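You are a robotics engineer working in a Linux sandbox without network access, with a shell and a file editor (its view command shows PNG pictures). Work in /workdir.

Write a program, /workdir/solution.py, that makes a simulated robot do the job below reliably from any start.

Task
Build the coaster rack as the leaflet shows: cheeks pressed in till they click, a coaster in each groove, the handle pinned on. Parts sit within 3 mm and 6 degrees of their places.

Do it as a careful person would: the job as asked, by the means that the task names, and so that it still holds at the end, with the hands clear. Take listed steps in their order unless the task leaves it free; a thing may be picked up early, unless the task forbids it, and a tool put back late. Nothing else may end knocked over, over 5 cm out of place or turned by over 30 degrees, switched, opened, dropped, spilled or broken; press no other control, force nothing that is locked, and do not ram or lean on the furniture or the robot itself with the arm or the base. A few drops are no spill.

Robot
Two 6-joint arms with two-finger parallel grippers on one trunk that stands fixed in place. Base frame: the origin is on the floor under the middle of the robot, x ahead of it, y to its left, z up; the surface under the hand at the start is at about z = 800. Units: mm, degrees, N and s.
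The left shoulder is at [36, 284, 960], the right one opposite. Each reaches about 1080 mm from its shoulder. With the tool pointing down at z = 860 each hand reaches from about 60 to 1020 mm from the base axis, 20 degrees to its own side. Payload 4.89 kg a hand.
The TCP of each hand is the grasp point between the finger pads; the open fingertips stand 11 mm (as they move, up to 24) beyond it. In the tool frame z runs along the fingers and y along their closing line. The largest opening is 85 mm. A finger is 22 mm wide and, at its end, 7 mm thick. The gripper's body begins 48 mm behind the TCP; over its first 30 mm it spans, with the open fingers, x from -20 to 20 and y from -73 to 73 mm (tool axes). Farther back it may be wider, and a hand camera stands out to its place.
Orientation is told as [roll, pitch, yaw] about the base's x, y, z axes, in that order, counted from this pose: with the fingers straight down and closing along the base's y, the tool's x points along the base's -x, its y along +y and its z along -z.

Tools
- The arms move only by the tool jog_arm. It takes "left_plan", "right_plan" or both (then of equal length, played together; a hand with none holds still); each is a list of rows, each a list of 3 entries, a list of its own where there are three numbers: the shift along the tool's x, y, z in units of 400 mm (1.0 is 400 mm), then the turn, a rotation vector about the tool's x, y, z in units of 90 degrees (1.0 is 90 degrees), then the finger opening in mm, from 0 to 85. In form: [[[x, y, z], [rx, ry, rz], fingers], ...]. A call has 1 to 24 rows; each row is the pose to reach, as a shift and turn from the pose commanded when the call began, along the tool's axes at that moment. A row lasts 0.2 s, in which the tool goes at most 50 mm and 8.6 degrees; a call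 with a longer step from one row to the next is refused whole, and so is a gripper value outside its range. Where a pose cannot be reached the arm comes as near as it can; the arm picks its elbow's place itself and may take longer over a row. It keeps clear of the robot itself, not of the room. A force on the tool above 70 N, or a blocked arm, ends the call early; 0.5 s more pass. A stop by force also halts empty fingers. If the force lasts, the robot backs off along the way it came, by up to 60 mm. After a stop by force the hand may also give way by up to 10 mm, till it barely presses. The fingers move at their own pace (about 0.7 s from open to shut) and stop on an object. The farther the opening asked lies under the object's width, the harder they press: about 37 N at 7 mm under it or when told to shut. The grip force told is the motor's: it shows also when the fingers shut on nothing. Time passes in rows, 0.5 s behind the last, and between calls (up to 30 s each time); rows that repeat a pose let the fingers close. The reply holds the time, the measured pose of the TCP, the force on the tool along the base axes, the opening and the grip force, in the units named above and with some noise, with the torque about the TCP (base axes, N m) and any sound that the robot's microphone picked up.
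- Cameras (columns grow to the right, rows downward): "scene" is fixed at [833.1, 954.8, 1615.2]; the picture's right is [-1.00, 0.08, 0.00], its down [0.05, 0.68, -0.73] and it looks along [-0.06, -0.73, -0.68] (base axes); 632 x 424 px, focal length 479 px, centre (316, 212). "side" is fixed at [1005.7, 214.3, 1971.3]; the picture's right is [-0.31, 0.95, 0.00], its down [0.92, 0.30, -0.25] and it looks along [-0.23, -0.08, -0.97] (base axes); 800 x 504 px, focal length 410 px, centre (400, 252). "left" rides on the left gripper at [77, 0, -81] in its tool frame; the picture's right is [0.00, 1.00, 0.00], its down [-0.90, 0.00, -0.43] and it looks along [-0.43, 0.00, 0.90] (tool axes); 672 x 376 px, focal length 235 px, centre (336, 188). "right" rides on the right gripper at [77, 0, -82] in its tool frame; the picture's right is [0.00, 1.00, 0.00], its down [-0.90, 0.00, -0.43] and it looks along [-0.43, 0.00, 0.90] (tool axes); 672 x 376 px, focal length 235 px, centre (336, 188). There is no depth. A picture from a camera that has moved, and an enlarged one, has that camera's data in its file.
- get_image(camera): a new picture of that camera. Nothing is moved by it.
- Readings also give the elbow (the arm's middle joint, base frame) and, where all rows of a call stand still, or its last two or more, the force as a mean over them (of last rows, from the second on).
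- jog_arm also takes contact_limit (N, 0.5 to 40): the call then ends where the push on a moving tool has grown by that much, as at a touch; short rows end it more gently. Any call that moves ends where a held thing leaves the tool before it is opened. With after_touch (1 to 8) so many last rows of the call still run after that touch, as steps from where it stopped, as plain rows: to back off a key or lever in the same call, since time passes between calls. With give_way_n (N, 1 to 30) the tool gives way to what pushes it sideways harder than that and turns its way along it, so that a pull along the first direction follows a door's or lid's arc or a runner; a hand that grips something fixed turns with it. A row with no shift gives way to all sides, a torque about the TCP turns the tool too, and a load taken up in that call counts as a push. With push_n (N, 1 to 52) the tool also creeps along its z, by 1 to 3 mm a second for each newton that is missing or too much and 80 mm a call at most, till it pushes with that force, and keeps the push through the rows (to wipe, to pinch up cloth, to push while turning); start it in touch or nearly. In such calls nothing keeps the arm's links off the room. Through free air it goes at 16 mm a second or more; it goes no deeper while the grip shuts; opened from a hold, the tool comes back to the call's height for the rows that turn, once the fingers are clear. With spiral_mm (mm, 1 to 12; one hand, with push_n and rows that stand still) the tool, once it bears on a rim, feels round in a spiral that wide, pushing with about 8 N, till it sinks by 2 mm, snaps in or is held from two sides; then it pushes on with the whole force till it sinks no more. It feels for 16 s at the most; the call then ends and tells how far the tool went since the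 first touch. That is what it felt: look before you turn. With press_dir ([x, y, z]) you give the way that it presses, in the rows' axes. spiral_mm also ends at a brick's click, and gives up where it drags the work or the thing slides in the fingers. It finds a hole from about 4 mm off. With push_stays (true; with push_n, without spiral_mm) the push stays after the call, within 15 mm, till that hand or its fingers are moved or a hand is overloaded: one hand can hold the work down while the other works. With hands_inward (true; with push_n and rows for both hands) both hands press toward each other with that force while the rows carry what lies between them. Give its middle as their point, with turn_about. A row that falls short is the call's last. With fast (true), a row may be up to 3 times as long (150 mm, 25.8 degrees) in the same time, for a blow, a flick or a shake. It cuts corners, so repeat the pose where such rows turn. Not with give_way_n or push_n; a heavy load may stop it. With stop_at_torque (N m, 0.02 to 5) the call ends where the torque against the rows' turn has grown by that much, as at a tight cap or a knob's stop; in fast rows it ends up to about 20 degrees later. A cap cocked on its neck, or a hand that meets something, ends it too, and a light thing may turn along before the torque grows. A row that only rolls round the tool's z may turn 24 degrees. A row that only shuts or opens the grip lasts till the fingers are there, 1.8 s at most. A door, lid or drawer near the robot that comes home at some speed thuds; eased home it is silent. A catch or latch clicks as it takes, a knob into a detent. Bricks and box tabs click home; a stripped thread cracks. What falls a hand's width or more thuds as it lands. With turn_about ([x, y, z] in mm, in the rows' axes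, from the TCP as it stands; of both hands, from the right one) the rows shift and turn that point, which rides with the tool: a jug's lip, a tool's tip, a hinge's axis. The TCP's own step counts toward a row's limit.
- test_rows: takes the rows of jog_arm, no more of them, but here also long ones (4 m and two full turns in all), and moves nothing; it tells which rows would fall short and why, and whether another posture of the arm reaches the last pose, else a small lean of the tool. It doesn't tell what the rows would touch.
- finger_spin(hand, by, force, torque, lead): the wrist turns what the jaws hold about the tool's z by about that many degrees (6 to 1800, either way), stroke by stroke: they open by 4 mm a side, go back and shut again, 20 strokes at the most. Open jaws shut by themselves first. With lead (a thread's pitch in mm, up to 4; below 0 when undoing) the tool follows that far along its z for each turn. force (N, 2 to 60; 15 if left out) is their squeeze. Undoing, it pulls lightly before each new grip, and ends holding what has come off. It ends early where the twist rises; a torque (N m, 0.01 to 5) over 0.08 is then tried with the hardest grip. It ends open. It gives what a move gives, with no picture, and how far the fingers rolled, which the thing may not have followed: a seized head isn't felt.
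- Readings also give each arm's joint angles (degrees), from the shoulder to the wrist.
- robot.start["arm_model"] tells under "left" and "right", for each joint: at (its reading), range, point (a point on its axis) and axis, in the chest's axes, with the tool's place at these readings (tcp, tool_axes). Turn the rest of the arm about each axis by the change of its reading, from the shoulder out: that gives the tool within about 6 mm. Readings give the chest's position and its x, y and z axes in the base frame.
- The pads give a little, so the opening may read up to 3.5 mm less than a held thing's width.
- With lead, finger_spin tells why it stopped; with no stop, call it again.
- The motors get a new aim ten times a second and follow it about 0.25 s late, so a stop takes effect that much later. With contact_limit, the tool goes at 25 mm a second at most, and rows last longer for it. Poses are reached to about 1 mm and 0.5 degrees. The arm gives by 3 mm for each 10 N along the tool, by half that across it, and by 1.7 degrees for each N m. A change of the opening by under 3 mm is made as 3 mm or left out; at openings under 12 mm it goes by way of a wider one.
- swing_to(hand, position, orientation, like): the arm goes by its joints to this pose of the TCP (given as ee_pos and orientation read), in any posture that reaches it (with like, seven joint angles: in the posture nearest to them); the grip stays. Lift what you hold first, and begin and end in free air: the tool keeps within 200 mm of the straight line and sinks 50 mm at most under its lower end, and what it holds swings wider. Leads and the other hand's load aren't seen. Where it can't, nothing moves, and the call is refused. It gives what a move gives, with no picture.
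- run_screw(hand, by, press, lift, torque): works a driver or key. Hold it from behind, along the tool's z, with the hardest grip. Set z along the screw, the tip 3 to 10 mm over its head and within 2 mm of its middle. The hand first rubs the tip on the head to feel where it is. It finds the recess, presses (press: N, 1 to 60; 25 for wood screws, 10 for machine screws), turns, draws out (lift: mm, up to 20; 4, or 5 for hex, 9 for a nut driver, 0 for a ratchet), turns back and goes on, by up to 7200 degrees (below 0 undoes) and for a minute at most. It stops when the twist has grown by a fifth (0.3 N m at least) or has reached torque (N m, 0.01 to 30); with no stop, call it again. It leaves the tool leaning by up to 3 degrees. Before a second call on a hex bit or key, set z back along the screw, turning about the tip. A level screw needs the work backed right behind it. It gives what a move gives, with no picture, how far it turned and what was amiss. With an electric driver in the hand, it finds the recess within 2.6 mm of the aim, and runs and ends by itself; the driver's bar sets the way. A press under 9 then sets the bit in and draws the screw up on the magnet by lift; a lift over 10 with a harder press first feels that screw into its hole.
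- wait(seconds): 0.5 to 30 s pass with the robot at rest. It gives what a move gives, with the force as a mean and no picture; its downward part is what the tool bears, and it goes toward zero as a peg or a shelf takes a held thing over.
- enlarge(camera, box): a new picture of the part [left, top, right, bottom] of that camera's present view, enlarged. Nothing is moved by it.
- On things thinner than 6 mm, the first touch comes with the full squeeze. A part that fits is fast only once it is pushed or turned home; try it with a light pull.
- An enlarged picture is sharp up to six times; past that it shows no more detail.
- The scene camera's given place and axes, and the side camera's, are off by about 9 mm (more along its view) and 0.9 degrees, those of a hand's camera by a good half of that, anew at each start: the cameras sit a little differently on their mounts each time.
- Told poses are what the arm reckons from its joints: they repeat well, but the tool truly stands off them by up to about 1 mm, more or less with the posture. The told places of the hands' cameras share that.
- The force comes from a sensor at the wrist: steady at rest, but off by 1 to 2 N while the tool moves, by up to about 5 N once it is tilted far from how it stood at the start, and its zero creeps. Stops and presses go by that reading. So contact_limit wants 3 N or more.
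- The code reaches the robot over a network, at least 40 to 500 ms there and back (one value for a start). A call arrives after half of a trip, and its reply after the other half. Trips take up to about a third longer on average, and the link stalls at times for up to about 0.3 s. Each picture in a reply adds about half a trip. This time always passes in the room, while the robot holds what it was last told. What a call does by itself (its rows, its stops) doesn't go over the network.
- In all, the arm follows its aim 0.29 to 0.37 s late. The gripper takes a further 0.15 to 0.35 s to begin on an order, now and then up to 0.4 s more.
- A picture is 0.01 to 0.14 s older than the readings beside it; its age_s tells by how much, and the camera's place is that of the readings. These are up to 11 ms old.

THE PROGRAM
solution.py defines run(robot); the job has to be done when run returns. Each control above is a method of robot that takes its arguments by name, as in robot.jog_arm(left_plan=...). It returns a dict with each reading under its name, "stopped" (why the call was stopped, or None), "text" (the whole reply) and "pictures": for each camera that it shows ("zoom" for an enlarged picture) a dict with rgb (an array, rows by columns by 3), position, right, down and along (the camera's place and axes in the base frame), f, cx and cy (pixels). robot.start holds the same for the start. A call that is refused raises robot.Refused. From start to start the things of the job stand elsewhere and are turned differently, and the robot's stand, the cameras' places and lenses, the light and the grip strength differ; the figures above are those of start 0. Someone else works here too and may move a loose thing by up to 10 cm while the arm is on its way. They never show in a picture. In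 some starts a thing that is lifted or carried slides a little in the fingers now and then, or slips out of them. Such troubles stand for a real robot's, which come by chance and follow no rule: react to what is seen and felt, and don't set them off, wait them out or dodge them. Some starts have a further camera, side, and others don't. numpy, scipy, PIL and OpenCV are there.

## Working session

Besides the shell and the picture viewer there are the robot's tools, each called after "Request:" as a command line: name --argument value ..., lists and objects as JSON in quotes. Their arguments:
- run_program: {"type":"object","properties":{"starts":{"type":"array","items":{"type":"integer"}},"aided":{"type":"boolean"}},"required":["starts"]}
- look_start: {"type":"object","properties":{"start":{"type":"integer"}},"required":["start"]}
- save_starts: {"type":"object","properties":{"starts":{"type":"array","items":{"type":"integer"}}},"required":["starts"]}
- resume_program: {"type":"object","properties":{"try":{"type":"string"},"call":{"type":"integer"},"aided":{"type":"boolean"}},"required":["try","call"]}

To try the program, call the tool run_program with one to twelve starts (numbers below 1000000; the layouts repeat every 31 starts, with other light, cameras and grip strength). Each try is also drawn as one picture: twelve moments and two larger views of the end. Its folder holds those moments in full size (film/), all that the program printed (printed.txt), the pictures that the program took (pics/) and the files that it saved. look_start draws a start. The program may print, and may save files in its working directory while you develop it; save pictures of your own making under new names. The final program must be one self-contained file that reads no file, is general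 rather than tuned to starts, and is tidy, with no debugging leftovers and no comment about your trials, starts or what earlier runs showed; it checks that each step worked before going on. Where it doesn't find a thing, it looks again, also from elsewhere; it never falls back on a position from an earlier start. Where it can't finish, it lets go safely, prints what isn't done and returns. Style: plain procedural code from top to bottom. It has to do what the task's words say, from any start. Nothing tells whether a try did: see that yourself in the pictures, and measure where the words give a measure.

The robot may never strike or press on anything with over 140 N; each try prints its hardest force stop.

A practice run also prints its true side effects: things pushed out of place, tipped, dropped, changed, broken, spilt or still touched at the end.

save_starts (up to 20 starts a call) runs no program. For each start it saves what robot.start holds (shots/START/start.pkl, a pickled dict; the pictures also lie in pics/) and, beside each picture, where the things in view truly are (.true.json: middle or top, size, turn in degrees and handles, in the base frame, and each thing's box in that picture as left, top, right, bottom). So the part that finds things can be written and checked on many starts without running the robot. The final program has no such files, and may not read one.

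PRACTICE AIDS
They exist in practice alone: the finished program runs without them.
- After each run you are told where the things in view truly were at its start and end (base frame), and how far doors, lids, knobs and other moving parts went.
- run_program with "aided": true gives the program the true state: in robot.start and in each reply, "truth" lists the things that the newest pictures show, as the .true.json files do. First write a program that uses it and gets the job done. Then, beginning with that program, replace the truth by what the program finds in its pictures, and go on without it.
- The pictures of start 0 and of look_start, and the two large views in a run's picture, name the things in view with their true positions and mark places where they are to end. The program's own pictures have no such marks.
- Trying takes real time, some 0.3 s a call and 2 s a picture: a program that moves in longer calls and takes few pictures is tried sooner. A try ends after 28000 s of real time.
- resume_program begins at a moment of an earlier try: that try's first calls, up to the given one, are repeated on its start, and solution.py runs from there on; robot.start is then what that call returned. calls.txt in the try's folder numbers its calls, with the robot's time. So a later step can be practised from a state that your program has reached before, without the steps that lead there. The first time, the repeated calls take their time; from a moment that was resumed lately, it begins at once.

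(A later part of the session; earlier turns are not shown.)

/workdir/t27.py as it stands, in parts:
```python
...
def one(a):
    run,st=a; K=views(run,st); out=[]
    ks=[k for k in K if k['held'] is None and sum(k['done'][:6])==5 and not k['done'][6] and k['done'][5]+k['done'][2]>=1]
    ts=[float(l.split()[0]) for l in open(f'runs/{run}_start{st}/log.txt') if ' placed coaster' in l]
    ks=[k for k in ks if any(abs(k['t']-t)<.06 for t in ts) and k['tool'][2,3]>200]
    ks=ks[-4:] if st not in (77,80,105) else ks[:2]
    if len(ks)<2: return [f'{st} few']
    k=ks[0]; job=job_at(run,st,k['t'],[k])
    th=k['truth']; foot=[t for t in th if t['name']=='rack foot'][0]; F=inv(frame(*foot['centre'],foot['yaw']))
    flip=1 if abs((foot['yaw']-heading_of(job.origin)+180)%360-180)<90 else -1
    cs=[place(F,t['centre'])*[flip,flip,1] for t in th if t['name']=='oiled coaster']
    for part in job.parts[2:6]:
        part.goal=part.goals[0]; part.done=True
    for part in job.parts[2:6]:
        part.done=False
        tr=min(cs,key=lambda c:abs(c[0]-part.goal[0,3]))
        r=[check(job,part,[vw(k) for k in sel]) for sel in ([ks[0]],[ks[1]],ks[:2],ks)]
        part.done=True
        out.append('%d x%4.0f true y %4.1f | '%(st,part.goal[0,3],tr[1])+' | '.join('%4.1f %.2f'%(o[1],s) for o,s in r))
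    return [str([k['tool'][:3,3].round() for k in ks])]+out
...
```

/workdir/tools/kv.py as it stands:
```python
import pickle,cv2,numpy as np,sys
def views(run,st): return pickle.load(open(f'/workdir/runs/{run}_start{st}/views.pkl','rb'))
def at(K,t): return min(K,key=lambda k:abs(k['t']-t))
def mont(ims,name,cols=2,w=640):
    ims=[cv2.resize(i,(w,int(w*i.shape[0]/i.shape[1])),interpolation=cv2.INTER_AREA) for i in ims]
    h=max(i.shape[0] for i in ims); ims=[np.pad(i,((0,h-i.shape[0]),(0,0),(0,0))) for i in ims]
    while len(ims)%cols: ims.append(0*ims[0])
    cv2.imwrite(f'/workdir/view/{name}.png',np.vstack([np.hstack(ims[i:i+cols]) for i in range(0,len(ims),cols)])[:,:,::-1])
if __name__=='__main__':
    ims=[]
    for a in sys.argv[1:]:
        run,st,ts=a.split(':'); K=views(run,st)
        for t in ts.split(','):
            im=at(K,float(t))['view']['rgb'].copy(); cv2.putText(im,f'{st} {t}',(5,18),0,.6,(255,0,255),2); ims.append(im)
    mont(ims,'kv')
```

View /tmp/m1268.png

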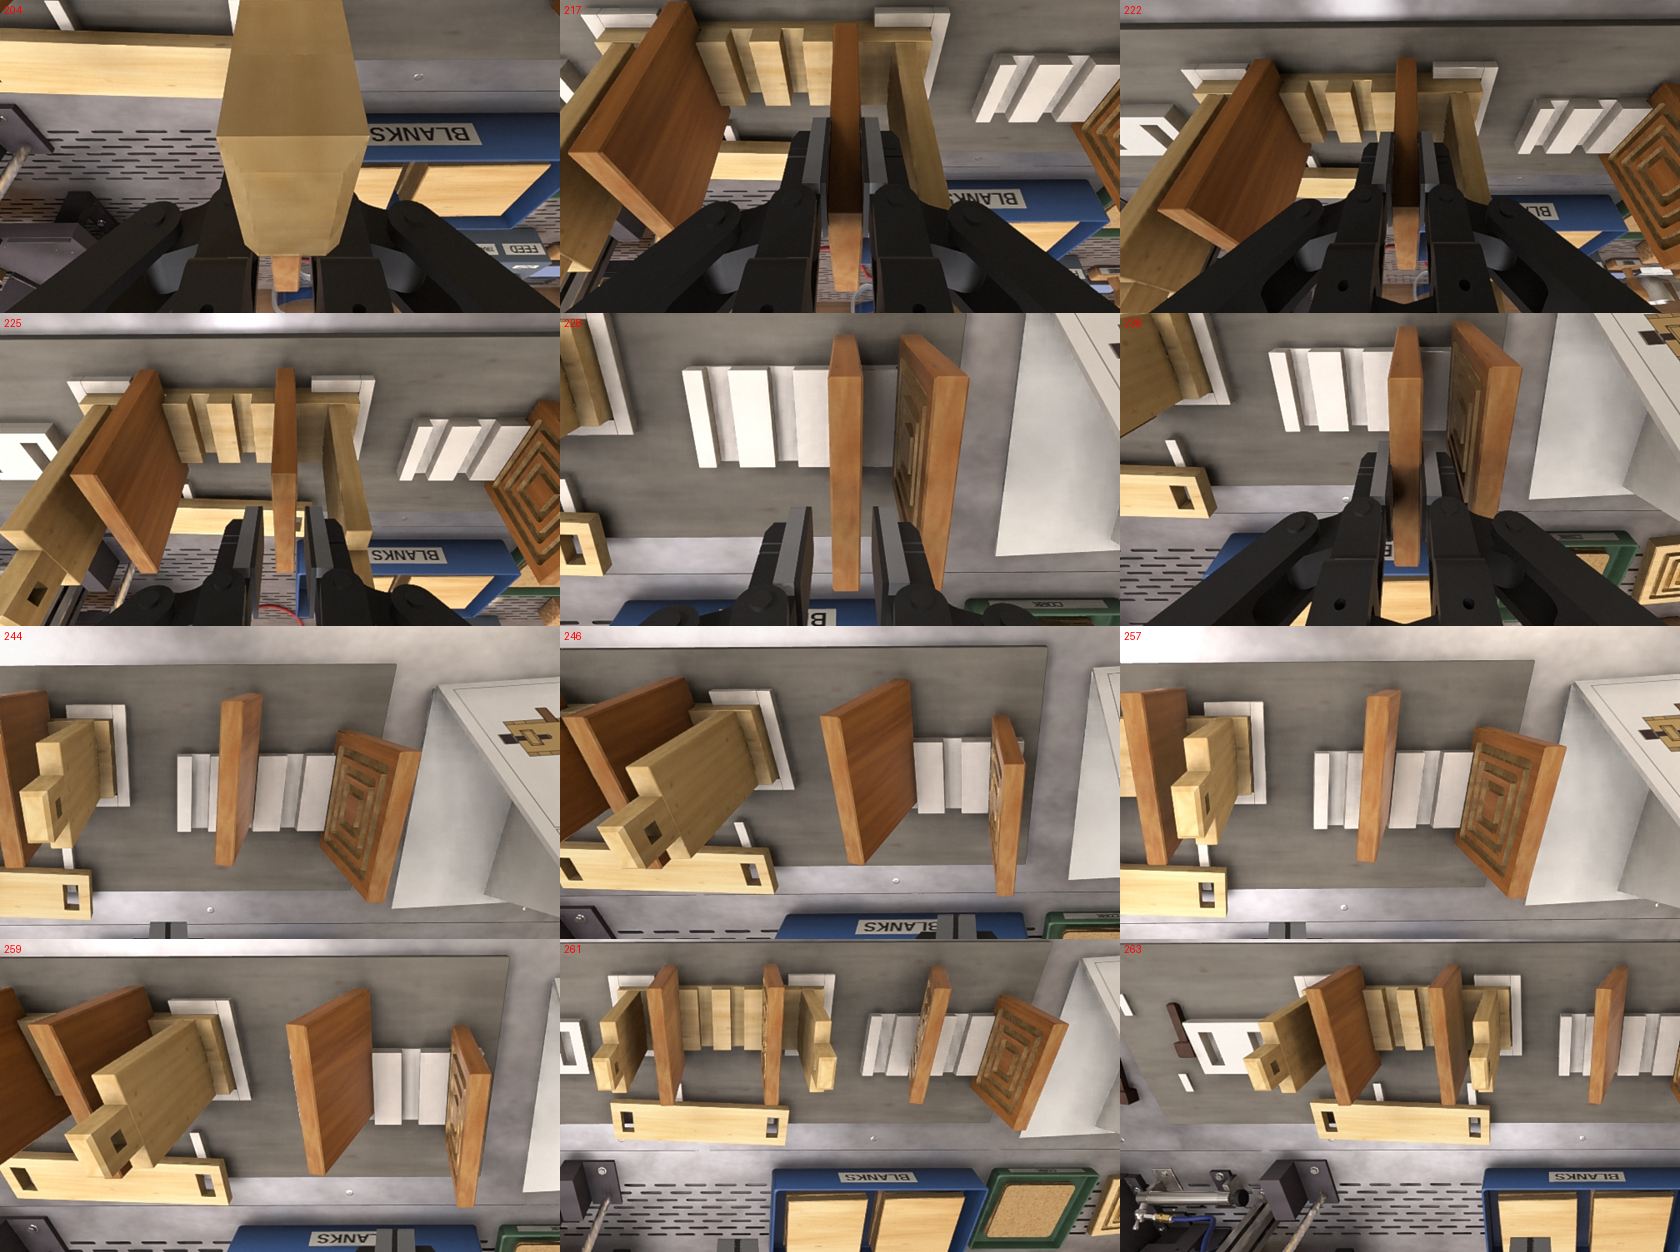

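```bash
cd /workdir; cat src/c_shapes.py src/f_kinds.py; sed -n 1,60p src/j_build.py
```

```text
# ---------------------------------------------------------------- shapes

def box(x0, x1, y0, y1, z0, z1):
    """A box, as the matrix that maps the cube from -1 to 1 onto it."""
    return frame((x0 + x1) / 2, (y0 + y1) / 2, (z0 + z1) / 2) @ np.diag(
        [abs(x1 - x0) / 2, abs(y1 - y0) / 2, abs(z1 - z0) / 2, 1])


CORNERS = np.array(list(itertools.product((-1, 1), repeat=3)))


def cloud(boxes, spacing):
    """Points all over the faces of the boxes."""
    points = []
    for cube in boxes:
        counts = np.ceil(2 * norm(cube[:3, :3], axis=0) / spacing).astype(int) + 1
        grid = np.array(list(itertools.product(*[np.linspace(-1, 1, count) for count in counts])))
        points.append(place(cube, grid[abs(grid).max(1) == 1]))
    return np.concatenate(points)


def rectangle(u, v, half_u, half_v):
    return [(u - half_u, v - half_v), (u + half_u, v - half_v), (u + half_u, v + half_v), (u - half_u, v + half_v)]


def mirrored(half):
    return half + [(-u, v) for u, v in half[::-1]]


def prism_edges(outline, axis, half):
    """Edges of an anticlockwise outline drawn out along an axis: two ends and two face normals each."""
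    along, edges = np.eye(3)[axis], []
    corners = np.insert(np.array(outline, float), axis, 0, axis=1)
    sides = np.diff(outline, axis=0, append=outline[:1])
    normals = np.insert(sides[:, ::-1] * [1, -1] / norm(sides, axis=1)[:, None], axis, 0, axis=1)
    for i in range(len(outline)):
        j = (i + 1) % len(outline)
        for out in (along, -along):
            edges.append([corners[i] + half * out, corners[j] + half * out, normals[i], out])
        if sides[i, 0] * sides[j, 1] > sides[i, 1] * sides[j, 0]:
            edges.append([corners[j] - half * along, corners[j] + half * along, normals[i], normals[j]])
    return edges


def hole_edges(outline, axis, level):
    corners = np.insert(np.array(outline, float), axis, level, axis=1)
    out = np.eye(3)[axis] * np.sign(level)
    return [[a, b, out, out] for a, b in zip(corners, np.roll(corners, 1, axis=0))]


def bar_edges(profile, axis):
    """Edges of a bar along an axis whose oblong section follows a profile of (place, half width, half depth)."""
    profile = np.array([(profile[0][0], 0, 0), *profile, (profile[-1][0], 0, 0)], float)
    steps, edges = np.diff(profile, axis=0), []
    faces = []
    for side in (1, 2):
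        normals = np.zeros_like(steps)
        normals[:, 0], normals[:, side] = -steps[:, side], steps[:, 0] + 1e-9
        faces.append(normals / norm(normals, axis=1)[:, None])
        for i in range(1, len(steps)):
            before, after = faces[-1][i - 1:i + 1]
            if before @ after < .99:
                flip = [1, 1, -1] if side == 1 else [1, -1, 1]
                edges += [np.array([profile[i], profile[i] * flip, before, after]) * [1, s, s] for s in (1, -1)]
    for i, signs in itertools.product(range(len(steps)), itertools.product((1, -1), repeat=2)):
        if faces[0][i] @ faces[1][i] < .9:
            edges.append(np.array([profile[i], profile[i + 1], faces[0][i], faces[1][i]]) * [1, *signs])
    return list(np.roll(edges, axis, axis=2))


def shape(edges, boxes):
    return SimpleNamespace(edges=np.array(edges, float), boxes=np.array(boxes))


def combined(members):
    """One shape out of several (shape, pose)."""
    edges = [np.concatenate([place(pose, one.edges[:, :2]), one.edges[:, 2:] @ pose[:3, :3].T], axis=1)
             for one, pose in members]
    return shape(np.concatenate(edges), np.concatenate([pose @ one.boxes for one, pose in members]))


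# The parts, each about its middle; the pin about the middle of its head, with its tip toward +x.
FOOT = shape(
    prism_edges(mirrored([(95, -10), (95, 10), (51.5, 10), (51.5, -2), (38.5, -2), (38.5, 10),
                          (21.5, 10), (21.5, -2), (8.5, -2), (8.5, 10)]), 1, 28)
    + hole_edges(rectangle(79, 0, 6.3, 16.3), 2, 10) + hole_edges(rectangle(-79, 0, 6.3, 16.3), 2, 10),
    [box(-95, 95, -28, 28, -10, -2)] + [box(a, b, -28, 28, -3, 10) for a, b in
                                        ((-95, -51.5), (-38.5, -21.5), (-8.5, 8.5), (21.5, 38.5), (51.5, 95))])
CHEEK = shape(
    bar_edges([(-72, 6, 16), (-61, 6, 16), (-61, 6, 28), (39, 6, 28), (39, 6, 12), (70, 6, 12), (72, 4, 10)], 2)
    + hole_edges(rectangle(0, 55.6, 4.5, 4.5), 0, 6) + hole_edges(rectangle(0, 55.6, 4.5, 4.5), 0, -6),
    [box(-6, 6, -28, 28, -61, 39), box(-6, 6, -12, 12, 38, 70), box(-4, 4, -10, 10, 69, 72),
     box(-6, 6, -16, 16, -72, -60)])
COASTER = shape(prism_edges(rectangle(0, 0, 47.5, 47.5), 0, 6), [box(-6, 6, -47.5, 47.5, -47.5, 47.5)])
HANDLE = shape(
    prism_edges(rectangle(0, 0, 95, 22), 2, 6)
    + [edge for x in (-79, 79) for z in (-6, 6) for edge in hole_edges(rectangle(x, 0, 6.5, 12.5), 2, z)],
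    [box(-72.5, 72.5, -22, 22, -6, 6)] + [cube for side in (-1, 1) for cube in (
        box(side * 85.5, side * 95, -22, 22, -6, 6), box(-95, 95, side * 12.5, side * 22, -6, 6))])
PIN = shape(
    bar_edges([(-7.5, 7, 7), (-6.5, 8, 8), (6.5, 8, 8), (7.5, 7, 7), (7.5, 4, 4), (41.5, 4, 4), (43.5, 2.3, 2.3)], 0),
    [box(-6.5, 6.5, -8, 8, -8, 8), box(-7.5, 7.5, -7, 7, -7, 7), box(7, 41.5, -4, 4, -4, 4)])

# The kit as it is delivered, in the frame of its board: x toward the cheeks, y toward the back, z from the bench.
FOOT_HOME = frame(0, -28, 19)
CHEEK_HOMES = [frame(x, 0, 84) for x in (156, 204)]
COASTER_HOMES = [frame(x, 0, 59.5) for x in (-161, -197, -233, -269)]
KIT = combined([(FOOT, FOOT_HOME)] + [(CHEEK, home) for home in CHEEK_HOMES]
               + [(COASTER, home) for home in COASTER_HOMES])
FIXTURES = np.array(
    [box(-300, 300, -92, 92, 0, 9), box(138, 222, -27, 27, 9, 23), box(-286, -143, -30, 30, 9, 23)]
    + [box(side * 62, side * 104, -65, 9, 9, 17) for side in (-1, 1)]
    + [box(x - 4, x + 4, 40, 87, 9, 16) for x in (-50, 50)]
    + [box(x - 5, x + 5, y - 11, y + 11, 9, 13) for x, y in ((254, 40), (278, -40))])


def finger_reach(opening):
    """How far the fingertips stand beyond the TCP."""
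    return np.interp(opening, [24, 44, 55, 70, 85], [24, 22.5, 20, 16.5, 11])


def hand_boxes(opening):
    """The gripper's body, links and fingers in the tool's frame."""
    half, tip = opening / 2, finger_reach(opening)
    links = np.interp(opening, [0, 85], [58, 73])
    boxes = [box(-20, 20, -38, 38, -80, -48)]
    for side in (-1, 1):
        boxes += [box(-11, 11, side * half, side * (half + 7), tip - 38, tip),
                  box(-9, 9, side * (half + 6), side * (half + 13), tip - 40, tip - 6),
                  box(-17, 17, side * (half + 3), side * (half + 13.5), tip - 60, tip - 38),
                  box(-14, 14, side * (half + 13), side * (half + 31), tip - 60, tip - 45),
                  box(-20, 20, side * 12, side * max(half + 31, (half + 31 + links) / 2), -62, tip - 60),
                  box(-20, 20, side * 12, side * links, -88, -62)]
    return np.array(boxes)


WRIST = np.array([box(-42, 42, -42, 42, -190, -78), box(40, 100, -18, 18, -120, -76),
                  box(-60, -36, -15, 15, -125, -80)])


# ---------------------------------------------------------------- the kinds of parts

@functools.cache
def hand_cloud(*openings):
    """Points all over the wrist and over the gripper at these openings."""
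    return np.concatenate([cloud(hand_boxes(opening), 7) for opening in openings] + [cloud(WRIST, 11)])


def make_kind(holds, **facts):
    """holds are rows of the fingertips' place in the part, the hand's heading and tilt, its opening and a cost."""
    floor = cloud(facts['shape'].boxes, 99)[:, 2].min()
    holds = [SimpleNamespace(pose=frame(*tips, heading, tilt) @ frame(z=finger_reach(facts['width'])) @ DOWN,
                             opening=opening, cost=cost, jut=max(0, floor - tips[2]))
             for tips, heading, tilt, opening, cost in holds]
    return SimpleNamespace(holds=holds, cloud=cloud(facts['shape'].boxes, 4), **facts)


def plate_marks(tint, half, heights):
    return np.concatenate([marks_at(tint, .7, (-3, 3), np.linspace(-half, half, 7), heights),
                           marks_at(tint, -.3, (0,), (-half - 16, half + 16), heights)])


# width: between the faces that the fingers take.   twins: turns that leave the part the same.
# bite: the least overlap of the pads.              askew: rolls and yaws by which the fingers may sit off square.
# stands: whether it stands on edge.                leans: pitches and rolls that it may come to rest at.
# footprint: half sizes of its underside.           base: how far out it has to be borne at each corner.
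# perch: the highest top that it may be set on.     fall: from how far above a spot it may be let go.
# plain: the cost up to which a hold is easy.       stretch: rows between two checks while it is carried low.
# way, lead: direction and length of its way home.  sideways: the axes across that way, as far as it has play.
CHEEK_KIND = make_kind(
    name='cheek', shape=CHEEK, width=12, twins=[frame(), frame(yaw=180)], bite=14, askew=([0], [0]),
    stands=True, leans=([0], [0]), footprint=(10, 20), base=(10, 20), perch=9, fall=0, plain=99, stretch=3,
    way=-UP, lead=21, sideways=np.array([[1, 0, 0], [0, 1, 0]]),
    holds=[((0, 0, 36), 90, tilt, 26, -tilt / 4) for tilt in (0, -8, -16)],
    marks=plate_marks(PINE, 20, (40, 75, 110)))
COASTER_KIND = make_kind(
    name='coaster', shape=COASTER, width=12, bite=12, askew=([0], [0]),
    twins=[frame(yaw=yaw, roll=roll) for yaw in (0, 180) for roll in (0, 90, 180, 270)],
    stands=True, leans=([0], [0]), footprint=(9, 48), base=(9, 24), perch=9, fall=0, plain=99, stretch=4,
    way=-UP, lead=22, sideways=np.array([[1, 0, 0], [0, .3, 0]]),
    holds=[((0, y, 47.5 - depth), 90, tilt, opening,
            (33 - depth) / 3 + abs(y) / 20 + abs(tilt) / 12 + 2 * (20 - opening))
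           for y in (0, 16, -16, -30, -37) for depth in (33, 28, 23, 18) for tilt in (0, 8, -8, -14, -20, -27)
           for opening in (20, 16.5)],
    marks=plate_marks(OILED, 40, (30, 60, 90)))
HANDLE_KIND = make_kind(
    name='handle', shape=HANDLE, width=44, bite=3.5, askew=([3, 9, 15, 21, 27], [0]),
    twins=[frame(yaw=yaw, roll=roll) for yaw in (0, 180) for roll in (0, 180)],
    stands=False, leans=(range(-12, 13, 2), range(-36, 37, 3)), footprint=(95, 22), base=(7, 12), perch=23, fall=16,
    plain=3.5, stretch=20, way=-UP, lead=42, sideways=np.array([[1, 0, 0], [0, 1, 0]]),
    holds=[((x, 0, z), heading, tilt, opening, abs(x) / (20 if (x > 0) == (heading > 0) else 10)
            + .7 * max(0, z + 3) + (z + 11) / 6 + abs(tilt) / 10 + (55 - opening) / 3)
           for x in (0, -20, 20, -38, 38, -55, 55, -72, 72) for z in (-3, -1, 1, -5.5, -8, -11) for heading in (0, 180)
           for tilt in (0, -14, 14) for opening in (55, 50)],
    marks=np.concatenate([marks_at(PINE, .7, range(-90, 91, 10), (-15, -5, 5, 15), (20,)),
                          marks_at(PINE, -.15, range(-90, 91, 10), (-32, 32), (20,)),
                          marks_at(PINE, -.15, (-104, 104), (-15, -5, 5, 15), (20,))]))
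PIN_KIND = make_kind(
    name='pin', shape=PIN, width=16, bite=3.5, askew=([10, 25, 45], [0, -18, 18, -36, 36]),
    twins=[frame(roll=roll) for roll in (0, 90, 180, 270)],
    stands=False, leans=(range(-11, 28, 2), range(-45, 45, 9)), footprint=(50, 16), base=(50, 16), perch=9, fall=5,
    plain=1.6, stretch=20, way=np.array([1., 0, 0]), lead=43, sideways=np.array([[0, 0, 1.3], [0, 1.3, 0]]),
    holds=[((-5, 0, z), heading, tilt, opening,
            (z + 4) / 2 + (180 - heading) / 120 + abs(tilt) / 12 + (30 - opening) / 5)
           for z in (-4, -2, 0, 2, 3.5) for heading in (180, 0) for tilt in range(-50, 51, 10) for opening in (30, 23)],
    marks=np.concatenate([marks_at(WALNUT, .35, (-5, 0, 5), (-6, -2, 2, 6), (13,)),
                          marks_at(WALNUT, .35, range(10, 39, 3), (-1.5, 1.5), (13,)),
                          marks_at(WALNUT, -.15, range(15, 44, 4), (-9, 9), (13,)),
                          marks_at(WALNUT, -.075, (-6, 0, 6), (-15, 15), (13,)),
                          marks_at(WALNUT, -.075, (-15, 52), (-5, 0, 5), (13,))]))


def make_parts():
    """The parts in the leaflet's order, each with where it is delivered and where it may go."""
    holes = [frame(102.5, -28, 145.4, 180), frame(-102.5, -28, 145.4)]
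    rows = ([(CHEEK_KIND, home, [frame(x, -28, 90)]) for home, x in zip(CHEEK_HOMES, (-79, 79))]
            + [(COASTER_KIND, home, [frame(x, -28, 64.5)]) for home, x in zip(COASTER_HOMES, (45, -45, 15, -15))]
            + [(HANDLE_KIND, None, [frame(0, -28, 135)]), (PIN_KIND, None, holes), (PIN_KIND, None, holes)])
    return [SimpleNamespace(kind=kind, pose=pose, goals=goals, goal=None, step=step, sure=pose is not None, done=False)
            for step, (kind, pose, goals) in enumerate(rows)]


# ---------------------------------------------------------------- building

def take(job, part, plan):
    """Grips the part as planned, after a last look from just above it; tells whether it is held."""
    kind, part.sure = part.kind, False
    hover = raised(job, plan.tool @ frame(z=-25), plan.tool[2, 3] + 54)
    if not travel(job, hover, plan.opening):
        note(job, 'NO TRAVEL')  #DEV
        return False
    view = snap(job, corners_of(kind, part.pose), 10)
    blockers = np.concatenate([FIXTURES, other_boxes(job, part)])
    pose, support = fit(job, [view], kind.shape, part.pose, [1.5, 1.5, .6, .7, .7, 1.5], (3, 2, 1.5, 1, .7), blockers)
    note(job, 'hover', kind.name, untwist(inv(part.pose) @ pose), round(support, 2), told(job, part, pose))  #DEV
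    if support < .6:
        return False
    tool, part.pose = pose @ inv(part.pose) @ plan.tool @ frame(y=-job.skew), pose
    if jog(job, [tool @ frame(z=-25), tool @ frame(z=-8)], step=5, hold=0, contact_limit=6):
        jog(job, [tool], step=2.5, contact_limit=5)
    short = gap(measured(job), tool)[0]
    if short < max(2, bite(kind, plan.grip) / 3) and -4 < set_fingers(job, 0) - kind.width < 8:
        job.held, job.grip = part, inv(measured(job)) @ tool @ frame(y=job.skew) @ plan.grip
        note(job, 'took', kind.name, job.reading['left_gripper_width'], job.reading['left_grip_force'], untwist(inv(tool) @ measured(job)))  #DEV
        return plan.goal is not None or measure_grip(job, part) is not None
    note(job, 'MISSED', kind.name, short, job.reading['left_gripper_width'])  #DEV
    set_fingers(job, plan.opening)
    jog(job, [tool @ frame(z=-25), hover], step=10, free=True)
    return False


def sight_rack(job, view, goal, blockers):
    """The goal as this picture shows the rack to stand."""
    members, blockers = [(FOOT, FOOT_HOME)], [FIXTURES, blockers]
    for part in job.parts:
        if part.done and part.kind is COASTER_KIND:
            blockers.append(part.pose @ part.kind.shape.boxes)
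        elif part.done:
            members.append((part.kind.shape, part.goal))
    shift, support = fit(job, [view], combined(members), np.eye(4), [1, 1, .4, .1, .1, .2], (2.5, 2, 1.5, 1, .7),
                         np.concatenate(blockers), frame(*goal[:3, 3]))
    note(job, 'rack', (shift @ goal - goal)[:3, 3], round(support, 2))  #DEV
    return shift @ goal if support > .35 else goal


def corner_in(job, goal, grip, sides):
    """Dips one corner of the tilted cheek into the mortise, draws it into the corner there and rights the cheek."""
    corner = frame(*np.multiply(sides, (6, 16)), -72)

    def tool(along, height, share):
        tilt = frame(*np.multiply(sides, along), 11 + height, 0, 7 * share * sides[0], -3 * share * sides[1])
        return goal @ corner @ tilt @ inv(corner) @ inv(grip)

    if not jog(job, [tool(-2.4, 9, 1), tool(-2.4, 4, 1)], step=4, contact_limit=6):
        return False
    job.aim[job.side] = measured(job)
    jog(job, [tool(-2.4, -5, 1)], step=1.5, hold=0, contact_limit=3.5)
    depth = (measured(job) - tool(-2.4, 0, 1))[2, 3]
    note(job, 'corner', depth, job.reading['left_wrist_force'])  #DEV
    way = [tool(along, depth - deeper, share)
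```

```bash
cd /workdir; cat src/d_see.py src/e_sweep.py; cat tools/rj.py; cat src/z_dev.py
```

```text
# ---------------------------------------------------------------- seeing

def make_view(picture):
    """A picture with its camera; where that rides on the working hand, hand is to hold the boxes of the gripper."""
    camera = np.eye(4)
    u, _, v = np.linalg.svd(np.transpose([picture['right'], picture['down'], picture['along']]))
    camera[:3, :3], camera[:3, 3] = u @ v, picture['position']
    return SimpleNamespace(rgb=np.asarray(picture['rgb'], np.float32), camera=camera, f=picture['f'],
                           centre=np.array([picture['cx'], picture['cy']]), hand=None)


def eye(job, view):
    """The pose of the view's camera, with the correction of its seat on the hand."""
    return inv(job.origin) @ view.camera @ (np.eye(4) if view.hand is None else job.lens)


def pixels(view, seen):
    """Array positions (column, row) of points given in the camera's frame."""
    return view.centre - .5 + view.f * seen[..., :2] / np.maximum(seen[..., 2:], 1e-3)


def inside(view, spots, border=0):
    return np.all((spots >= border) & (spots <= np.array(view.rgb.shape[1::-1]) - 1 - border), axis=-1)


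def sample(image, spots):
    flat = spots.reshape(len(spots), -1, 2).astype(np.float32)
    values = cv2.remap(image, flat[..., 0], flat[..., 1], cv2.INTER_LINEAR, borderMode=cv2.BORDER_REPLICATE)
    return values.reshape(spots.shape[:-1] + image.shape[2:])


def hidden(points, origin, boxes):
    """Which points one of the boxes hides from origin."""
    mask = np.zeros(len(points), bool)
    for cube, half in zip(inv(boxes), norm(boxes[:, :3, :3], axis=1)):
        start = place(cube, points)
        ray = place(cube, origin) - start + 1e-9
        near, far = (.3 / half - 1 - start) / ray, (1 - .3 / half - start) / ray
        mask |= np.maximum(np.minimum(near, far).max(1), 0) < np.minimum(np.maximum(near, far).min(1), 1)
    return mask


def edge_points(job, view, model, pose, blockers):
    """Points on the model's edges that the view shows: place, direction, edge number, whether on the outline."""
    camera = eye(job, view)
    a, b, normal1, normal2 = model.edges.transpose(1, 0, 2)
    sight = place(inv(pose), camera[:3, 3]) - (a + b) / 2
    distance = norm(sight, axis=1)
    facing = np.array([(normal1 * sight).sum(1), (normal2 * sight).sum(1)]) / distance
    length = norm(np.cross(b - a, sight), axis=1) / distance ** 2 * view.f
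    counts = np.clip(length // 7, np.minimum(length // 3.5, 3), 30).astype(int) * (facing.max(0) > .03)
    number = np.repeat(np.arange(len(counts)), counts)
    share = (np.arange(len(number)) - np.repeat(np.cumsum(counts) - counts, counts) + 1) / (counts[number] + 1)
    points = a[number] + share[:, None] * (b - a)[number]
    world = place(pose, points)
    keep = inside(view, pixels(view, place(inv(camera) @ pose, points)), 5)
    boxes = [pose @ model.boxes, blockers]
    if view.hand is not None:
        boxes.append(inv(job.origin) @ view.hand)
    keep[keep] = ~hidden(world[keep], camera[:3, 3], np.concatenate(boxes))
    direction = (b - a) / norm(b - a, axis=1)[:, None]
    return points[keep], direction[number[keep]], number[keep], (facing.min(0) < .03)[number[keep]]


def colour_steps(view, spots, across, reach):
    """The strength of the step in colour at each half pixel across each spot, and those offsets."""
    offsets = np.arange(-np.ceil(reach) - 2, np.ceil(reach) + 2.1, .5)
    along = across[:, ::-1] * [1, -1]
    grid = (spots[:, None, None] + offsets[:, None, None] * across[:, None, None]
            + np.arange(-2, 3)[:, None] * along[:, None, None])
    profile = np.sqrt(sample(view.rgb, grid).mean(2) + 16)
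    return norm(profile[:, 3:] - profile[:, :-3], axis=2), offsets[:-3] + .75


def best_slide(view, spots, across, reach):
    """The slide of all spots together that brings the most of them onto edges."""
    steps, offsets = colour_steps(view, spots, across, 1.5 * reach)
    line = np.linspace(-reach, reach, 2 * min(int(reach), 20) + 1)
    slides = np.array(list(itertools.product(line, line)))
    columns = np.round(2 * (across @ slides.T - offsets[0])).astype(int)
    steps = cv2.GaussianBlur(np.minimum(steps, 1.5), (0, 1), max(1.5, reach / 10))
    votes = np.take_along_axis(steps, columns, 1).mean(0)
    return slides[np.argmax(votes * (1 - .1 * (norm(slides, axis=1) / reach) ** 2))]


def find_edges(view, spots, across, reach):
    """Searches up to reach pixels across each spot for an edge: its offset and its strength."""
    steps, offsets = colour_steps(view, spots, across, reach)
    peak = (steps[:, 1:-1] >= steps[:, :-2]) & (steps[:, 1:-1] > steps[:, 2:]) & (abs(offsets[1:-1]) <= reach + .5)
    merit = peak * np.sqrt(steps[:, 1:-1]) * np.exp(-.5 * (offsets[1:-1] / reach) ** 2)
    best, row = merit.argmax(1) + 1, np.arange(len(spots))
    before, top, after = steps[row, best - 1], steps[row, best], steps[row, best + 1]
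    offset = offsets[best] + .25 * (before - after) / np.minimum(before - 2 * top + after, -1e-6)
    return offset, np.where(merit.max(1) > 0, top, 0)


def fit(job, views, model, pose, play, reaches, blockers, pivot=None, lens_play=1e-4):
    """Draws the model's pose onto the edges in the views.

    play is how far the pose may be off (mm and degrees along pivot's axes) and
    reaches how far to search in each round (mm). With lens_play the camera's
    seat on the hand is corrected as well. Returns the pose and the share of
    the model's visible edges that the pictures bear out.
    """
    pivot = pose if pivot is None else pivot
    carried, lens = inv(pivot) @ pose, job.lens
    stiffness = np.diag(1 / np.r_[play, np.ones(6) * lens_play] ** 2)
    change, support = np.zeros(12), 0
    for reach in reaches:
        slopes, misses, weights, limits, borne = [], [], [], [], []
        for view in views:
            points, directions, number, outline = edge_points(job, view, model, pose, blockers)
            if len(points) < 3:
                continue
            to_camera = inv(eye(job, view)) @ pose
            seen = place(to_camera, points)
            spots = pixels(view, seen)
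            along = pixels(view, place(to_camera, points + .1 * directions)) - spots
            across = along[:, ::-1] * [-1, 1] / norm(along, axis=1)[:, None]
            scale = view.f / seen[:, 2]
            span, slide = max(2., reach * np.median(scale)), np.zeros(2)
            if reach > 5:
                span, slide = max(2., span / 4), best_slide(view, spots, across, span)
            offset, strength = find_edges(view, spots + slide, across, span)
            offset += across @ slide
            pull = scale[:, None] * np.c_[across, -(across * seen[:, :2]).sum(1) / seen[:, 2]]
            on_pivot = pull @ (to_camera @ inv(carried))[:3, :3]
            slopes.append(np.c_[on_pivot, np.radians(np.cross(place(carried, points), on_pivot)),
                                -pull, -np.radians(np.cross(seen, pull))])
            noise = .3 + .15 * scale
            crowd = np.maximum(1, np.bincount(number)[number] / 3) ** .8
            clear = np.clip(strength / .35 - .5, 0, 1)
            worth = np.where(outline, 1, .5) / crowd
            misses.append(offset)
            weights.append(clear * worth / noise ** 2)
            limits.append(np.maximum(noise, span / 4))
            borne.append(np.c_[clear * np.exp(-(offset / noise / 2) ** 2), worth])
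        if not slopes:
            return pose, 0
        slopes, misses, weights, limits, borne = map(np.concatenate, (slopes, misses, weights, limits, borne))
        support = borne[:, 0] @ borne[:, 1] / (borne[:, 1].sum() + 1)
        step = np.zeros(12)
        for spread in (20, 6, 3, 2, 1, 1):
            trust = weights / (1 + ((misses - slopes @ step) / (spread * limits)) ** 2) ** 2
            step = np.linalg.solve(slopes.T @ (slopes * trust[:, None]) + stiffness,
                                   slopes.T @ (trust * misses) - stiffness @ change)
        change += step
        pose = pivot @ twist(change[:6]) @ carried
        job.lens = lens @ twist(change[6:])
    return pose, support


def best_fit(job, views, model, starts, play, reaches, blockers, pivot=None, enough=1):
    """Fits from each start in turn, till one is good enough, and keeps the best."""
    results = []
    for start in starts:
        results.append(fit(job, views, model, start, play, reaches, blockers, pivot))
        if results[-1][1] >= enough:
            break
    return max(results, key=lambda result: result[1])


def ramp(value, zero, one):
    return np.clip((value - zero) / (one - zero), 0, 1)


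GREY, PINE, OILED, WALNUT = range(4)


def tints(view):
    """How much each pixel looks like bare bench or board, pine, oiled wood and the pins' dark wood."""
    light = np.log(cv2.GaussianBlur(view.rgb, (0, 0), .7) + 8)
    hues = -np.diff(light, axis=2)
    lit, white = hues[light.mean(2) > 4][::5], np.array([.05, .05])
    for spread in (.25, .15, .1, .1):
        near = lit[norm(lit - white, axis=1) < spread]
        white = np.median(near, axis=0) if len(near) else white
    red, yellow = (hues - white).transpose(2, 0, 1)
    wood = ramp(yellow, .1, .22) * ramp(red - yellow, .02, -.06)
    return np.dstack([ramp(np.hypot(red, yellow), .2, .1), wood * ramp(red, .27, .2), wood * ramp(red, .17, .24),
                      ramp(red - .6 * abs(yellow), .04, .11) * ramp(red, .45, .33)]).astype(np.float32)


def open_ground(job, view, boxes):
    """The pixels that none of the boxes covers."""
    mask = np.ones(view.rgb.shape[:2], np.float32)
    if view.hand is not None:
        boxes = np.concatenate([boxes, inv(job.origin) @ view.hand])
    for cube in inv(eye(job, view)) @ boxes:
        corners = place(cube, CORNERS)
        if corners[:, 2].min() > 1:
            cv2.fillConvexPoly(mask, cv2.convexHull(pixels(view, corners).round().astype(np.int32)), 0)
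    return mask


def marks_at(tint, weight, xs, ys, zs):
    """Marks (x, y, z, tint, weight) on a grid that share one weight."""
    points = np.array(list(itertools.product(xs, ys, zs)), float)
    return np.c_[points, np.full(len(points), tint), np.full(len(points), weight / len(points))]


def sweep(job, views, marks, centre, half, cell, yaws, blockers=NOTHING, count=1, apart=30):
    """The best poses, with their scores, of a pattern of coloured marks that is slid and turned around centre."""
    rim = int(norm(marks[:, :2], axis=1).max() / cell) + 2
    size = np.array(half) // cell
    grid = np.dstack(np.meshgrid(*[np.arange(-n - rim, n + rim + 1) * cell for n in size], [0]))
    grid = grid.reshape(grid.shape[0], -1, 3)
    pictures = [np.dstack([2 * tints(view) - 1, np.ones(view.rgb.shape[:2], np.float32)])
                * open_ground(job, view, blockers)[..., None] for view in views]
    layers = {}
    for z in set(marks[:, 2]):
        total = 0
        for view, picture in zip(views, pictures):
            spots = pixels(view, place(inv(eye(job, view)) @ centre, grid + UP * z))
            total = total + sample(picture, spots) * inside(view, spots)[..., None]
        layers[z] = np.ascontiguousarray((total[..., :4] / np.maximum(total[..., 4:], 1)).transpose(2, 0, 1))
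    scores = np.zeros((len(yaws), 2 * size[1] + 1, 2 * size[0] + 1), np.float32)
    for score, yaw in zip(scores, yaws):
        cells = np.round(place(frame(yaw=yaw), marks[:, :3])[:, :2] / cell).astype(int) + rim
        for (i, j), (z, tint, weight) in zip(cells, marks[:, 2:]):
            score += np.float32(weight) * layers[z][int(tint), j:j + score.shape[0], i:i + score.shape[1]]
    best, turn, found = scores.max(0), scores.argmax(0), []
    for _ in range(count):
        j, i = np.unravel_index(best.argmax(), best.shape)
        found.append((centre @ frame(*(np.array([i, j]) - size) * cell, 0, yaws[turn[j, i]]), float(best[j, i])))
        cv2.circle(best, (int(i), int(j)), apart // cell, -9, -1)
    return found


KIT_MARKS = np.concatenate([
    marks_at(PINE, .25, range(-90, 91, 20), (-50, -28, -6), (25,)),
    marks_at(PINE, .2, (156, 204), (-20, 0, 20), (45, 75, 105)),
    marks_at(OILED, .25, (-161, -197, -233, -269), (-40, 0, 40), (45, 75, 105)),
    marks_at(GREY, .15, range(-100, 101, 20), (-68, 14), (20,)),
    marks_at(GREY, .1, (-108, 108), (-50, -28, -6), (20,)),
    marks_at(GREY, .05, range(-280, 281, 40), (-85,), (9,))])
import glob,pickle,sys
sys.path.insert(0,'/workdir/tools')
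exec(''.join(open(f).read() for f in sorted(glob.glob('/workdir/src/[a-y]_*.py'))))
from kv import views,at,mont
np.set_printoptions(suppress=True,linewidth=200,precision=1,legacy='1.25')
def note(job,*a): print('   ',*a)
def keep(*a): pass
def told(job,part,pose): return str(untwist(pose))
def vw(k): return SimpleNamespace(**dict(k['view'],rgb=k['view']['rgb'].astype(np.float32)))
def job_at(run,st,t,K=None):
    K=K or views(run,st); k=at(K,t)
    import os
    f=f'/workdir/runs/{run}_start{st}/start.pkl'
    start=pickle.load(open(f if os.path.exists(f) else f'/workdir/shots/{st%31}/start.pkl','rb'))
    job=begin(SimpleNamespace(start=start)); job.origin,job.lens=k['origin'],k['lens']
    T=job.origin@k['tool']; y,p,r=Rotation.from_matrix((T@inv(DOWN))[:3,:3]).as_euler('ZYX',degrees=True)
    job.reading=dict(start); job.reading.update({'left_joint angles':k['joints'],'left_ee_pos':T[:3,3],'left_orientation':[r,p,y]})
    job.aim['left']=k['tool']; job.grip=k['grip']
    for p,pose,done in zip(job.parts,k['poses'],k['done']):
        p.pose,p.done,p.sure=pose,done,True
        if done: p.goal=min(p.goals,key=lambda g:gap(g,pose)[0])
    job.held=None if k['held'] is None else job.parts[k['held']]
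    job.k=k; job.K=K
    return job
def draw(job,view,model,pose,col=(255,0,255),blockers=NOTHING,im=None):
    im=view.rgb.astype(np.uint8).copy() if im is None else im
    pts=edge_points(job,view,model,pose,blockers)[0]
    for u,v in pixels(view,place(inv(eye(job,view))@pose,pts)): cv2.circle(im,(int(round(u*16)),int(round(v*16))),16,col,-1,cv2.LINE_AA,4)
    return im
import pickle  #DEV
np.set_printoptions(suppress=True, linewidth=250, precision=1)  #DEV
np.set_printoptions(legacy='1.25')  #DEV
LOG = open('log.txt', 'w'); KEPT = []  #DEV
def note(job, *a): print('%6.1f' % job.reading['t'], *[round(float(x), 2) if isinstance(x, (float, np.floating)) else x for x in a], file=LOG, flush=True)  #DEV
def keep(job, view): KEPT.append(dict(view=dict(vars(view), rgb=view.rgb.astype(np.uint8)), t=job.reading['t'], origin=job.origin, lens=job.lens, tool=measured(job), grip=getattr(job, 'grip', None), held=job.held and job.held.step, truth=job.reading.get('truth'), poses=[p.pose for p in job.parts], done=[p.done for p in job.parts], joints=job.reading['left_joint angles']))  #DEV
def dump(job): pickle.dump(KEPT, open('views.pkl', 'wb')); pickle.dump(dict(job.robot.start), open('start.pkl', 'wb'))  #DEV
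def told(job, part, pose):  #DEV
    c = place(pose, [18 if part.kind is PIN_KIND else 0, 0, 0]); yaw = np.degrees(np.arctan2(pose[1, 0], pose[0, 0])); tilt = np.degrees(np.arccos(min(1, abs(pose[2, :3]).max())))  #DEV
    s = '@%s y%.0f t%.0f' % (c.round(1), yaw, tilt); th = [t for t in job.reading.get('truth') or [] if t['name'].endswith(part.kind.name) and t['name'].startswith(('rack', 'oiled', 'tusk'))]  #DEV
    if not th: return s  #DEV
    t = min(th, key=lambda t: norm(place(inv(job.origin), t['centre']) - c)); ky = np.degrees(np.arctan2(job.origin[1, 0], job.origin[0, 0]))  #DEV
    return s + ' TRUE d%s y%.0f t%d' % (place(inv(job.origin), t['centre']) - c, (t['yaw'] - ky + 180) % 360 - 180, t['tilt'])  #DEV
def verdict(job):  #DEV
    if not job.robot.start.get('truth') or job.held or not go_over(job, (0, -28, 100), 260): return  #DEV
    th = job.robot.get_image(camera='left')['truth']; foot = [t for t in th if t['name'] == 'rack foot']  #DEV
    if not foot: return  #DEV
    F = inv(frame(*foot[0]['centre'], foot[0]['yaw'])); out = []  #DEV
    for name, goals in (('rack cheek', [(x, 0, 71) for x in (-79, 79)]), ('oiled coaster', [(x, 0, 45.5) for x in (-45, -15, 15, 45)]), ('rack handle', [(0, 0, 116)]), ('tusk pin', [(x, 0, 126.4) for x in (-84.5, 84.5)])):  #DEV
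        out += [round(float(min([norm(place(F, t['centre']) - g) for t in th if t['name'] == name], default=99)), 1) for g in goals]  #DEV
    note(job, 'VERDICT', 'ok' if max(out) < 3 and job.catches == 2 else 'BAD', out)  #DEV
```

```bash
cd /workdir; grep -H LOST runs/*/log.txt | sed 's/runs\///; s/\/log.txt//' | cut -c1-140; ls -d runs/*_start* | wc -l; cat tools/resume.py; cat build.sh
```

```text
015_start31:LOST 96.8 coas [-269, 0, 59] 0/0; coas [-233, 0, 59] 0/0; coas [-198, -24, 59] 0/0; coas [45, -28, 64] 0/0; pin [303, -64, 13] -
015_start44:LOST 117.4 coas [-269, -1, 59] 0/0; coas [-119, -231, -64] 7/167; coas [15, -28, 64] 0/0; coas [45, -27, 64] 0/0; pin [58, -91, 
015_start46:LOST 109.3 coas [-269, 0, 59] 0/0; coas [-233, 0, 59] 0/0; coas [-196, -17, 59] 0/0; coas [45, -28, 64] 0/0; pin [272, -101, 11]
015_start55:LOST 81.5 coas [-269, 0, 59] 0/0; coas [-233, 0, 59] 0/0; coas [-197, 0, 59] 0/0; coas [-133, -218, -41] 0/154; pin [93, -116, 7
016_start31:LOST None
016_start44:LOST 48.8 coas [-269, -1, 59] 0/0; coas [-233, 0, 59] 0/0; coas [-198, 0, 59] 0/0; coas [-161, 0, 59] 0/0; pin [58, -91, 15] 27/
016_start55:LOST stopped in row 12 (left hand): the force on the tool changed by as much as was asked; the commanded pose now lies on the ro
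020_start10:  80.3 LOST cheek @[-24.7 -28.1 112.8] y-0 t0 TRUE d[ 33.2  -1.2 -26.5] y0 t33
022_start10: 282.5 LOST coaster @[-153.4  -13.9   82.5] y0 t0 TRUE d[ -7.1   8.7 -23.2] y1 t0
022_start11: 625.9 LOST pin @[132.2 -28.6  98.8] y-180 t0 TRUE d[-26.  -48.9 -80.4] y-135 t6
022_start11: 732.7 LOST pin @[133.1 -28.1  88.3] y180 t0 TRUE d[ 14.1 -66.4 -72.9] y51 t91
022_start16: 513.7 LOST coaster @[-236.3  -33.6   81. ] y1 t2 TRUE d[ -8.3 -33.4 -17.3] y-0 t11
022_start9: 251.2 LOST handle @[19.9 57.  33.2] y-0 t0 TRUE d[-11.9   2.8  -9.7] y1 t0
023_start15: 486.5 LOST handle @[40.2 71.4 51.5] y-0 t0 TRUE d[  0.7  -1.3 -29.3] y-1 t0
024_start26: 564.4 LOST pin @[259.  -35.7  31.1] y-180 t0 TRUE d[ -1.9   6.7 -13. ] y8 t66
027_start63:  76.1 LOST handle @[ 0.1 63.6 35.1] y-0 t0 TRUE d[  0.4  14.9 -13.6] y-0 t0
027_start63: 530.3 LOST pin @[187.3  91.8  30. ] y-0 t0 TRUE d[  6.9   3.6 -15.5] y-173 t20
027_start70: 729.5 LOST pin @[143.6 -12.7  65. ] y180 t0 TRUE d[-11.    9.5 -41.3] y-0 t30
028_start79: 829.3 LOST pin @[195.7 -84.4  33.5] y-175 t1 TRUE d[ -5.7   1.3 -17.6] y26 t90
029_start200: 564.4 LOST handle @[ 20.1  44.2 131.8] y-0 t0 TRUE d[   6.9    9.3 -109. ] y-0 t0
029_start203: 585.3 LOST pin @[228.6  75.   27.9] y76 t7 TRUE d[ 10.1  -2.9 -11.5] y-105 t6
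029_start203: 627.4 LOST pin @[112.7  76.4  26.5] y0 t0 TRUE d[ 16.4  -7.7 -10. ] y162 t7
039_start219: 473.3 LOST handle @[40.2 72.1 89.7] y0 t0 TRUE d[ 12.7   1.7 -66.6] y-1 t0
041_start221: 526.5 LOST pin @[165.3  93.6  23.6] y-56 t8 TRUE d[ 17.    1.8 -10.9] y129 t11
041_start226:  73.8 LOST handle @[ 0.8 64.3 34.8] y-0 t0 TRUE d[ -2.   17.8 -12.1] y0 t0
045_start233: 628.4 LOST pin @[85.9 64.6 79.5] y-0 t0 TRUE d[-39.2   6.4 -57.4] y-2 t90
045_start239: 580.5 LOST pin @[163.3  51.5  39.8] y180 t0 TRUE d[  2.7   4.2 -23.7] y1 t7
194
# usage: python3 tools/resume.py run start t  -> solution.py that restores the job's state at that moment
import sys,pickle,numpy as np,subprocess
sys.path.insert(0,'/workdir/tools')
from kv import views,at
run,st,t=sys.argv[1],int(sys.argv[2]),float(sys.argv[3])
k=at(views(run,st),t); start=pickle.load(open(f'/workdir/runs/{run}_start{st}/start.pkl','rb'))
start['pictures']={'left':dict(start['pictures']['left'],rgb=np.zeros((376,672,3),np.uint8))}
BODY=open(sys.argv[4]).read() if len(sys.argv)>4 else ''
import zlib,base64
blob=base64.b64encode(zlib.compress(pickle.dumps((dict(k,view=None,truth=None),start)))).decode()
subprocess.run('./build.sh',cwd='/workdir')
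open('/workdir/solution.py','a').write(f'''
def run(robot):
    import zlib,base64
    k,start=pickle.loads(zlib.decompress(base64.b64decode({blob!r})))
    job=begin(SimpleNamespace(start=start)); job.robot=robot; job.origin,job.lens=k['origin'],k['lens']
    job.reading=robot.wait(seconds=.5); job.aim={{side: measured(job, side) for side in job.opening}}; job.grip=k['grip']
    job.opening['left']=round(job.reading['left_gripper_width']) if k['held'] is None else 0
    for p,pose,done in zip(job.parts,k['poses'],k['done']):
        p.pose,p.done,p.sure=pose,done,done or p.kind.stands
        if done: p.goal=min(p.goals,key=lambda g:gap(g,pose)[0])
    job.held=None if k['held'] is None else job.parts[k['held']]; job.catches=sum(k['done'][:2])
    try:
{BODY}
        for part in job.parts:
            if not part.done: fit_part(job,part); secure_cheeks(job)
        look_over(job, COASTER_KIND); look_over(job, PIN_KIND); secure_cheeks(job)
    except Stuck as e: print(e)
    finally: verdict(job); dump(job)
    jog(job, [lifted(job.aim['left'], 230)])
''')
#!/bin/sh
cd /workdir
if [ "$1" = final ]; then cat src/[a-y]_*.py | grep -v '#DEV' > solution.py; else cat src/[a-z]_*.py > solution.py; fi
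python3 -m py_compile solution.py && wc -l solution.py
```

View /workdir/runs/048_start1268/film.png

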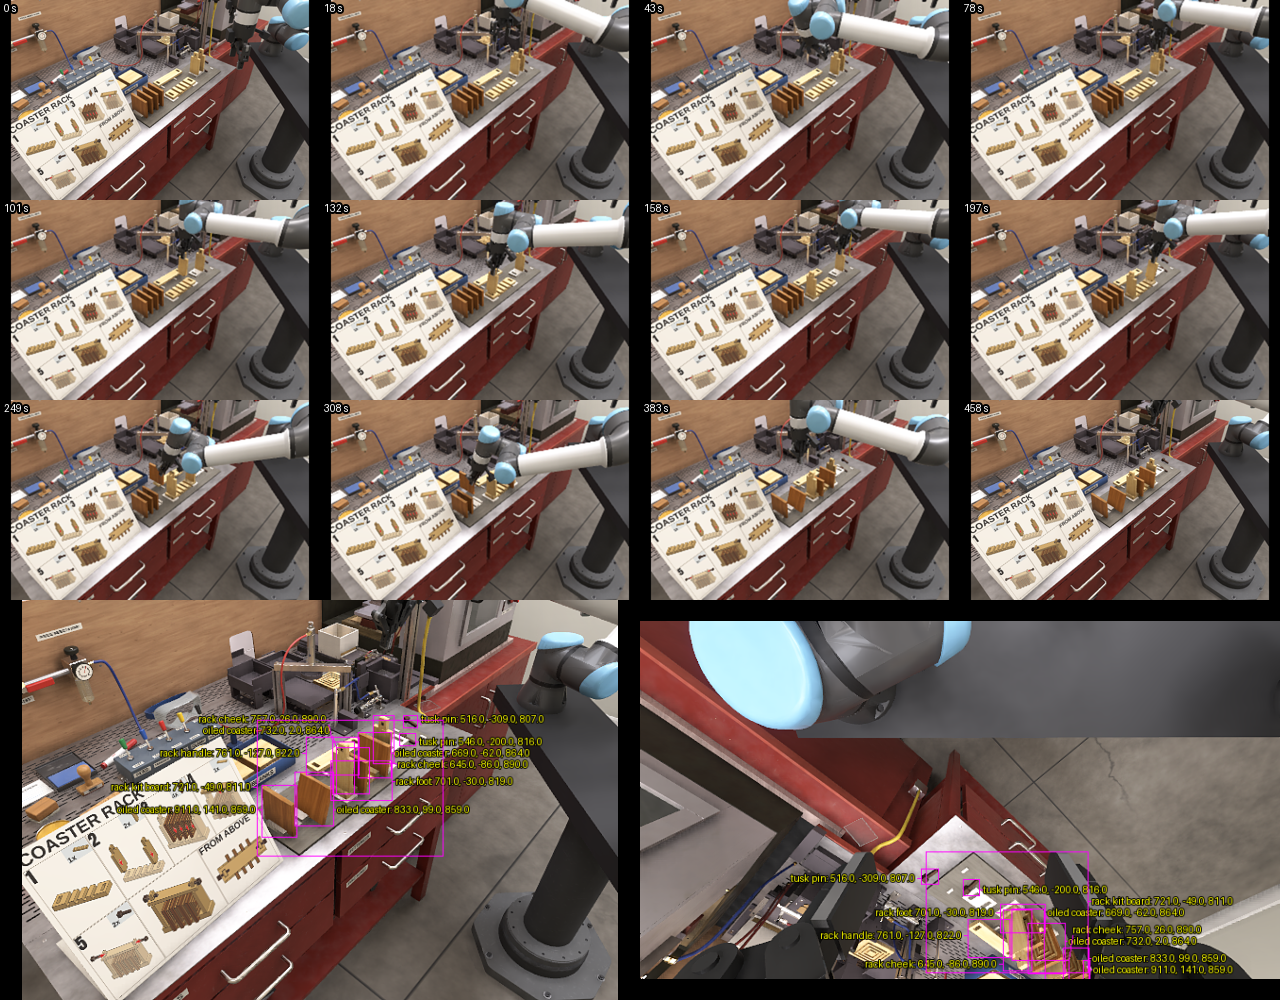

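```bash
cd /workdir; cp -r src src_v6; ./build.sh
```

```text
1652 solution.py
```

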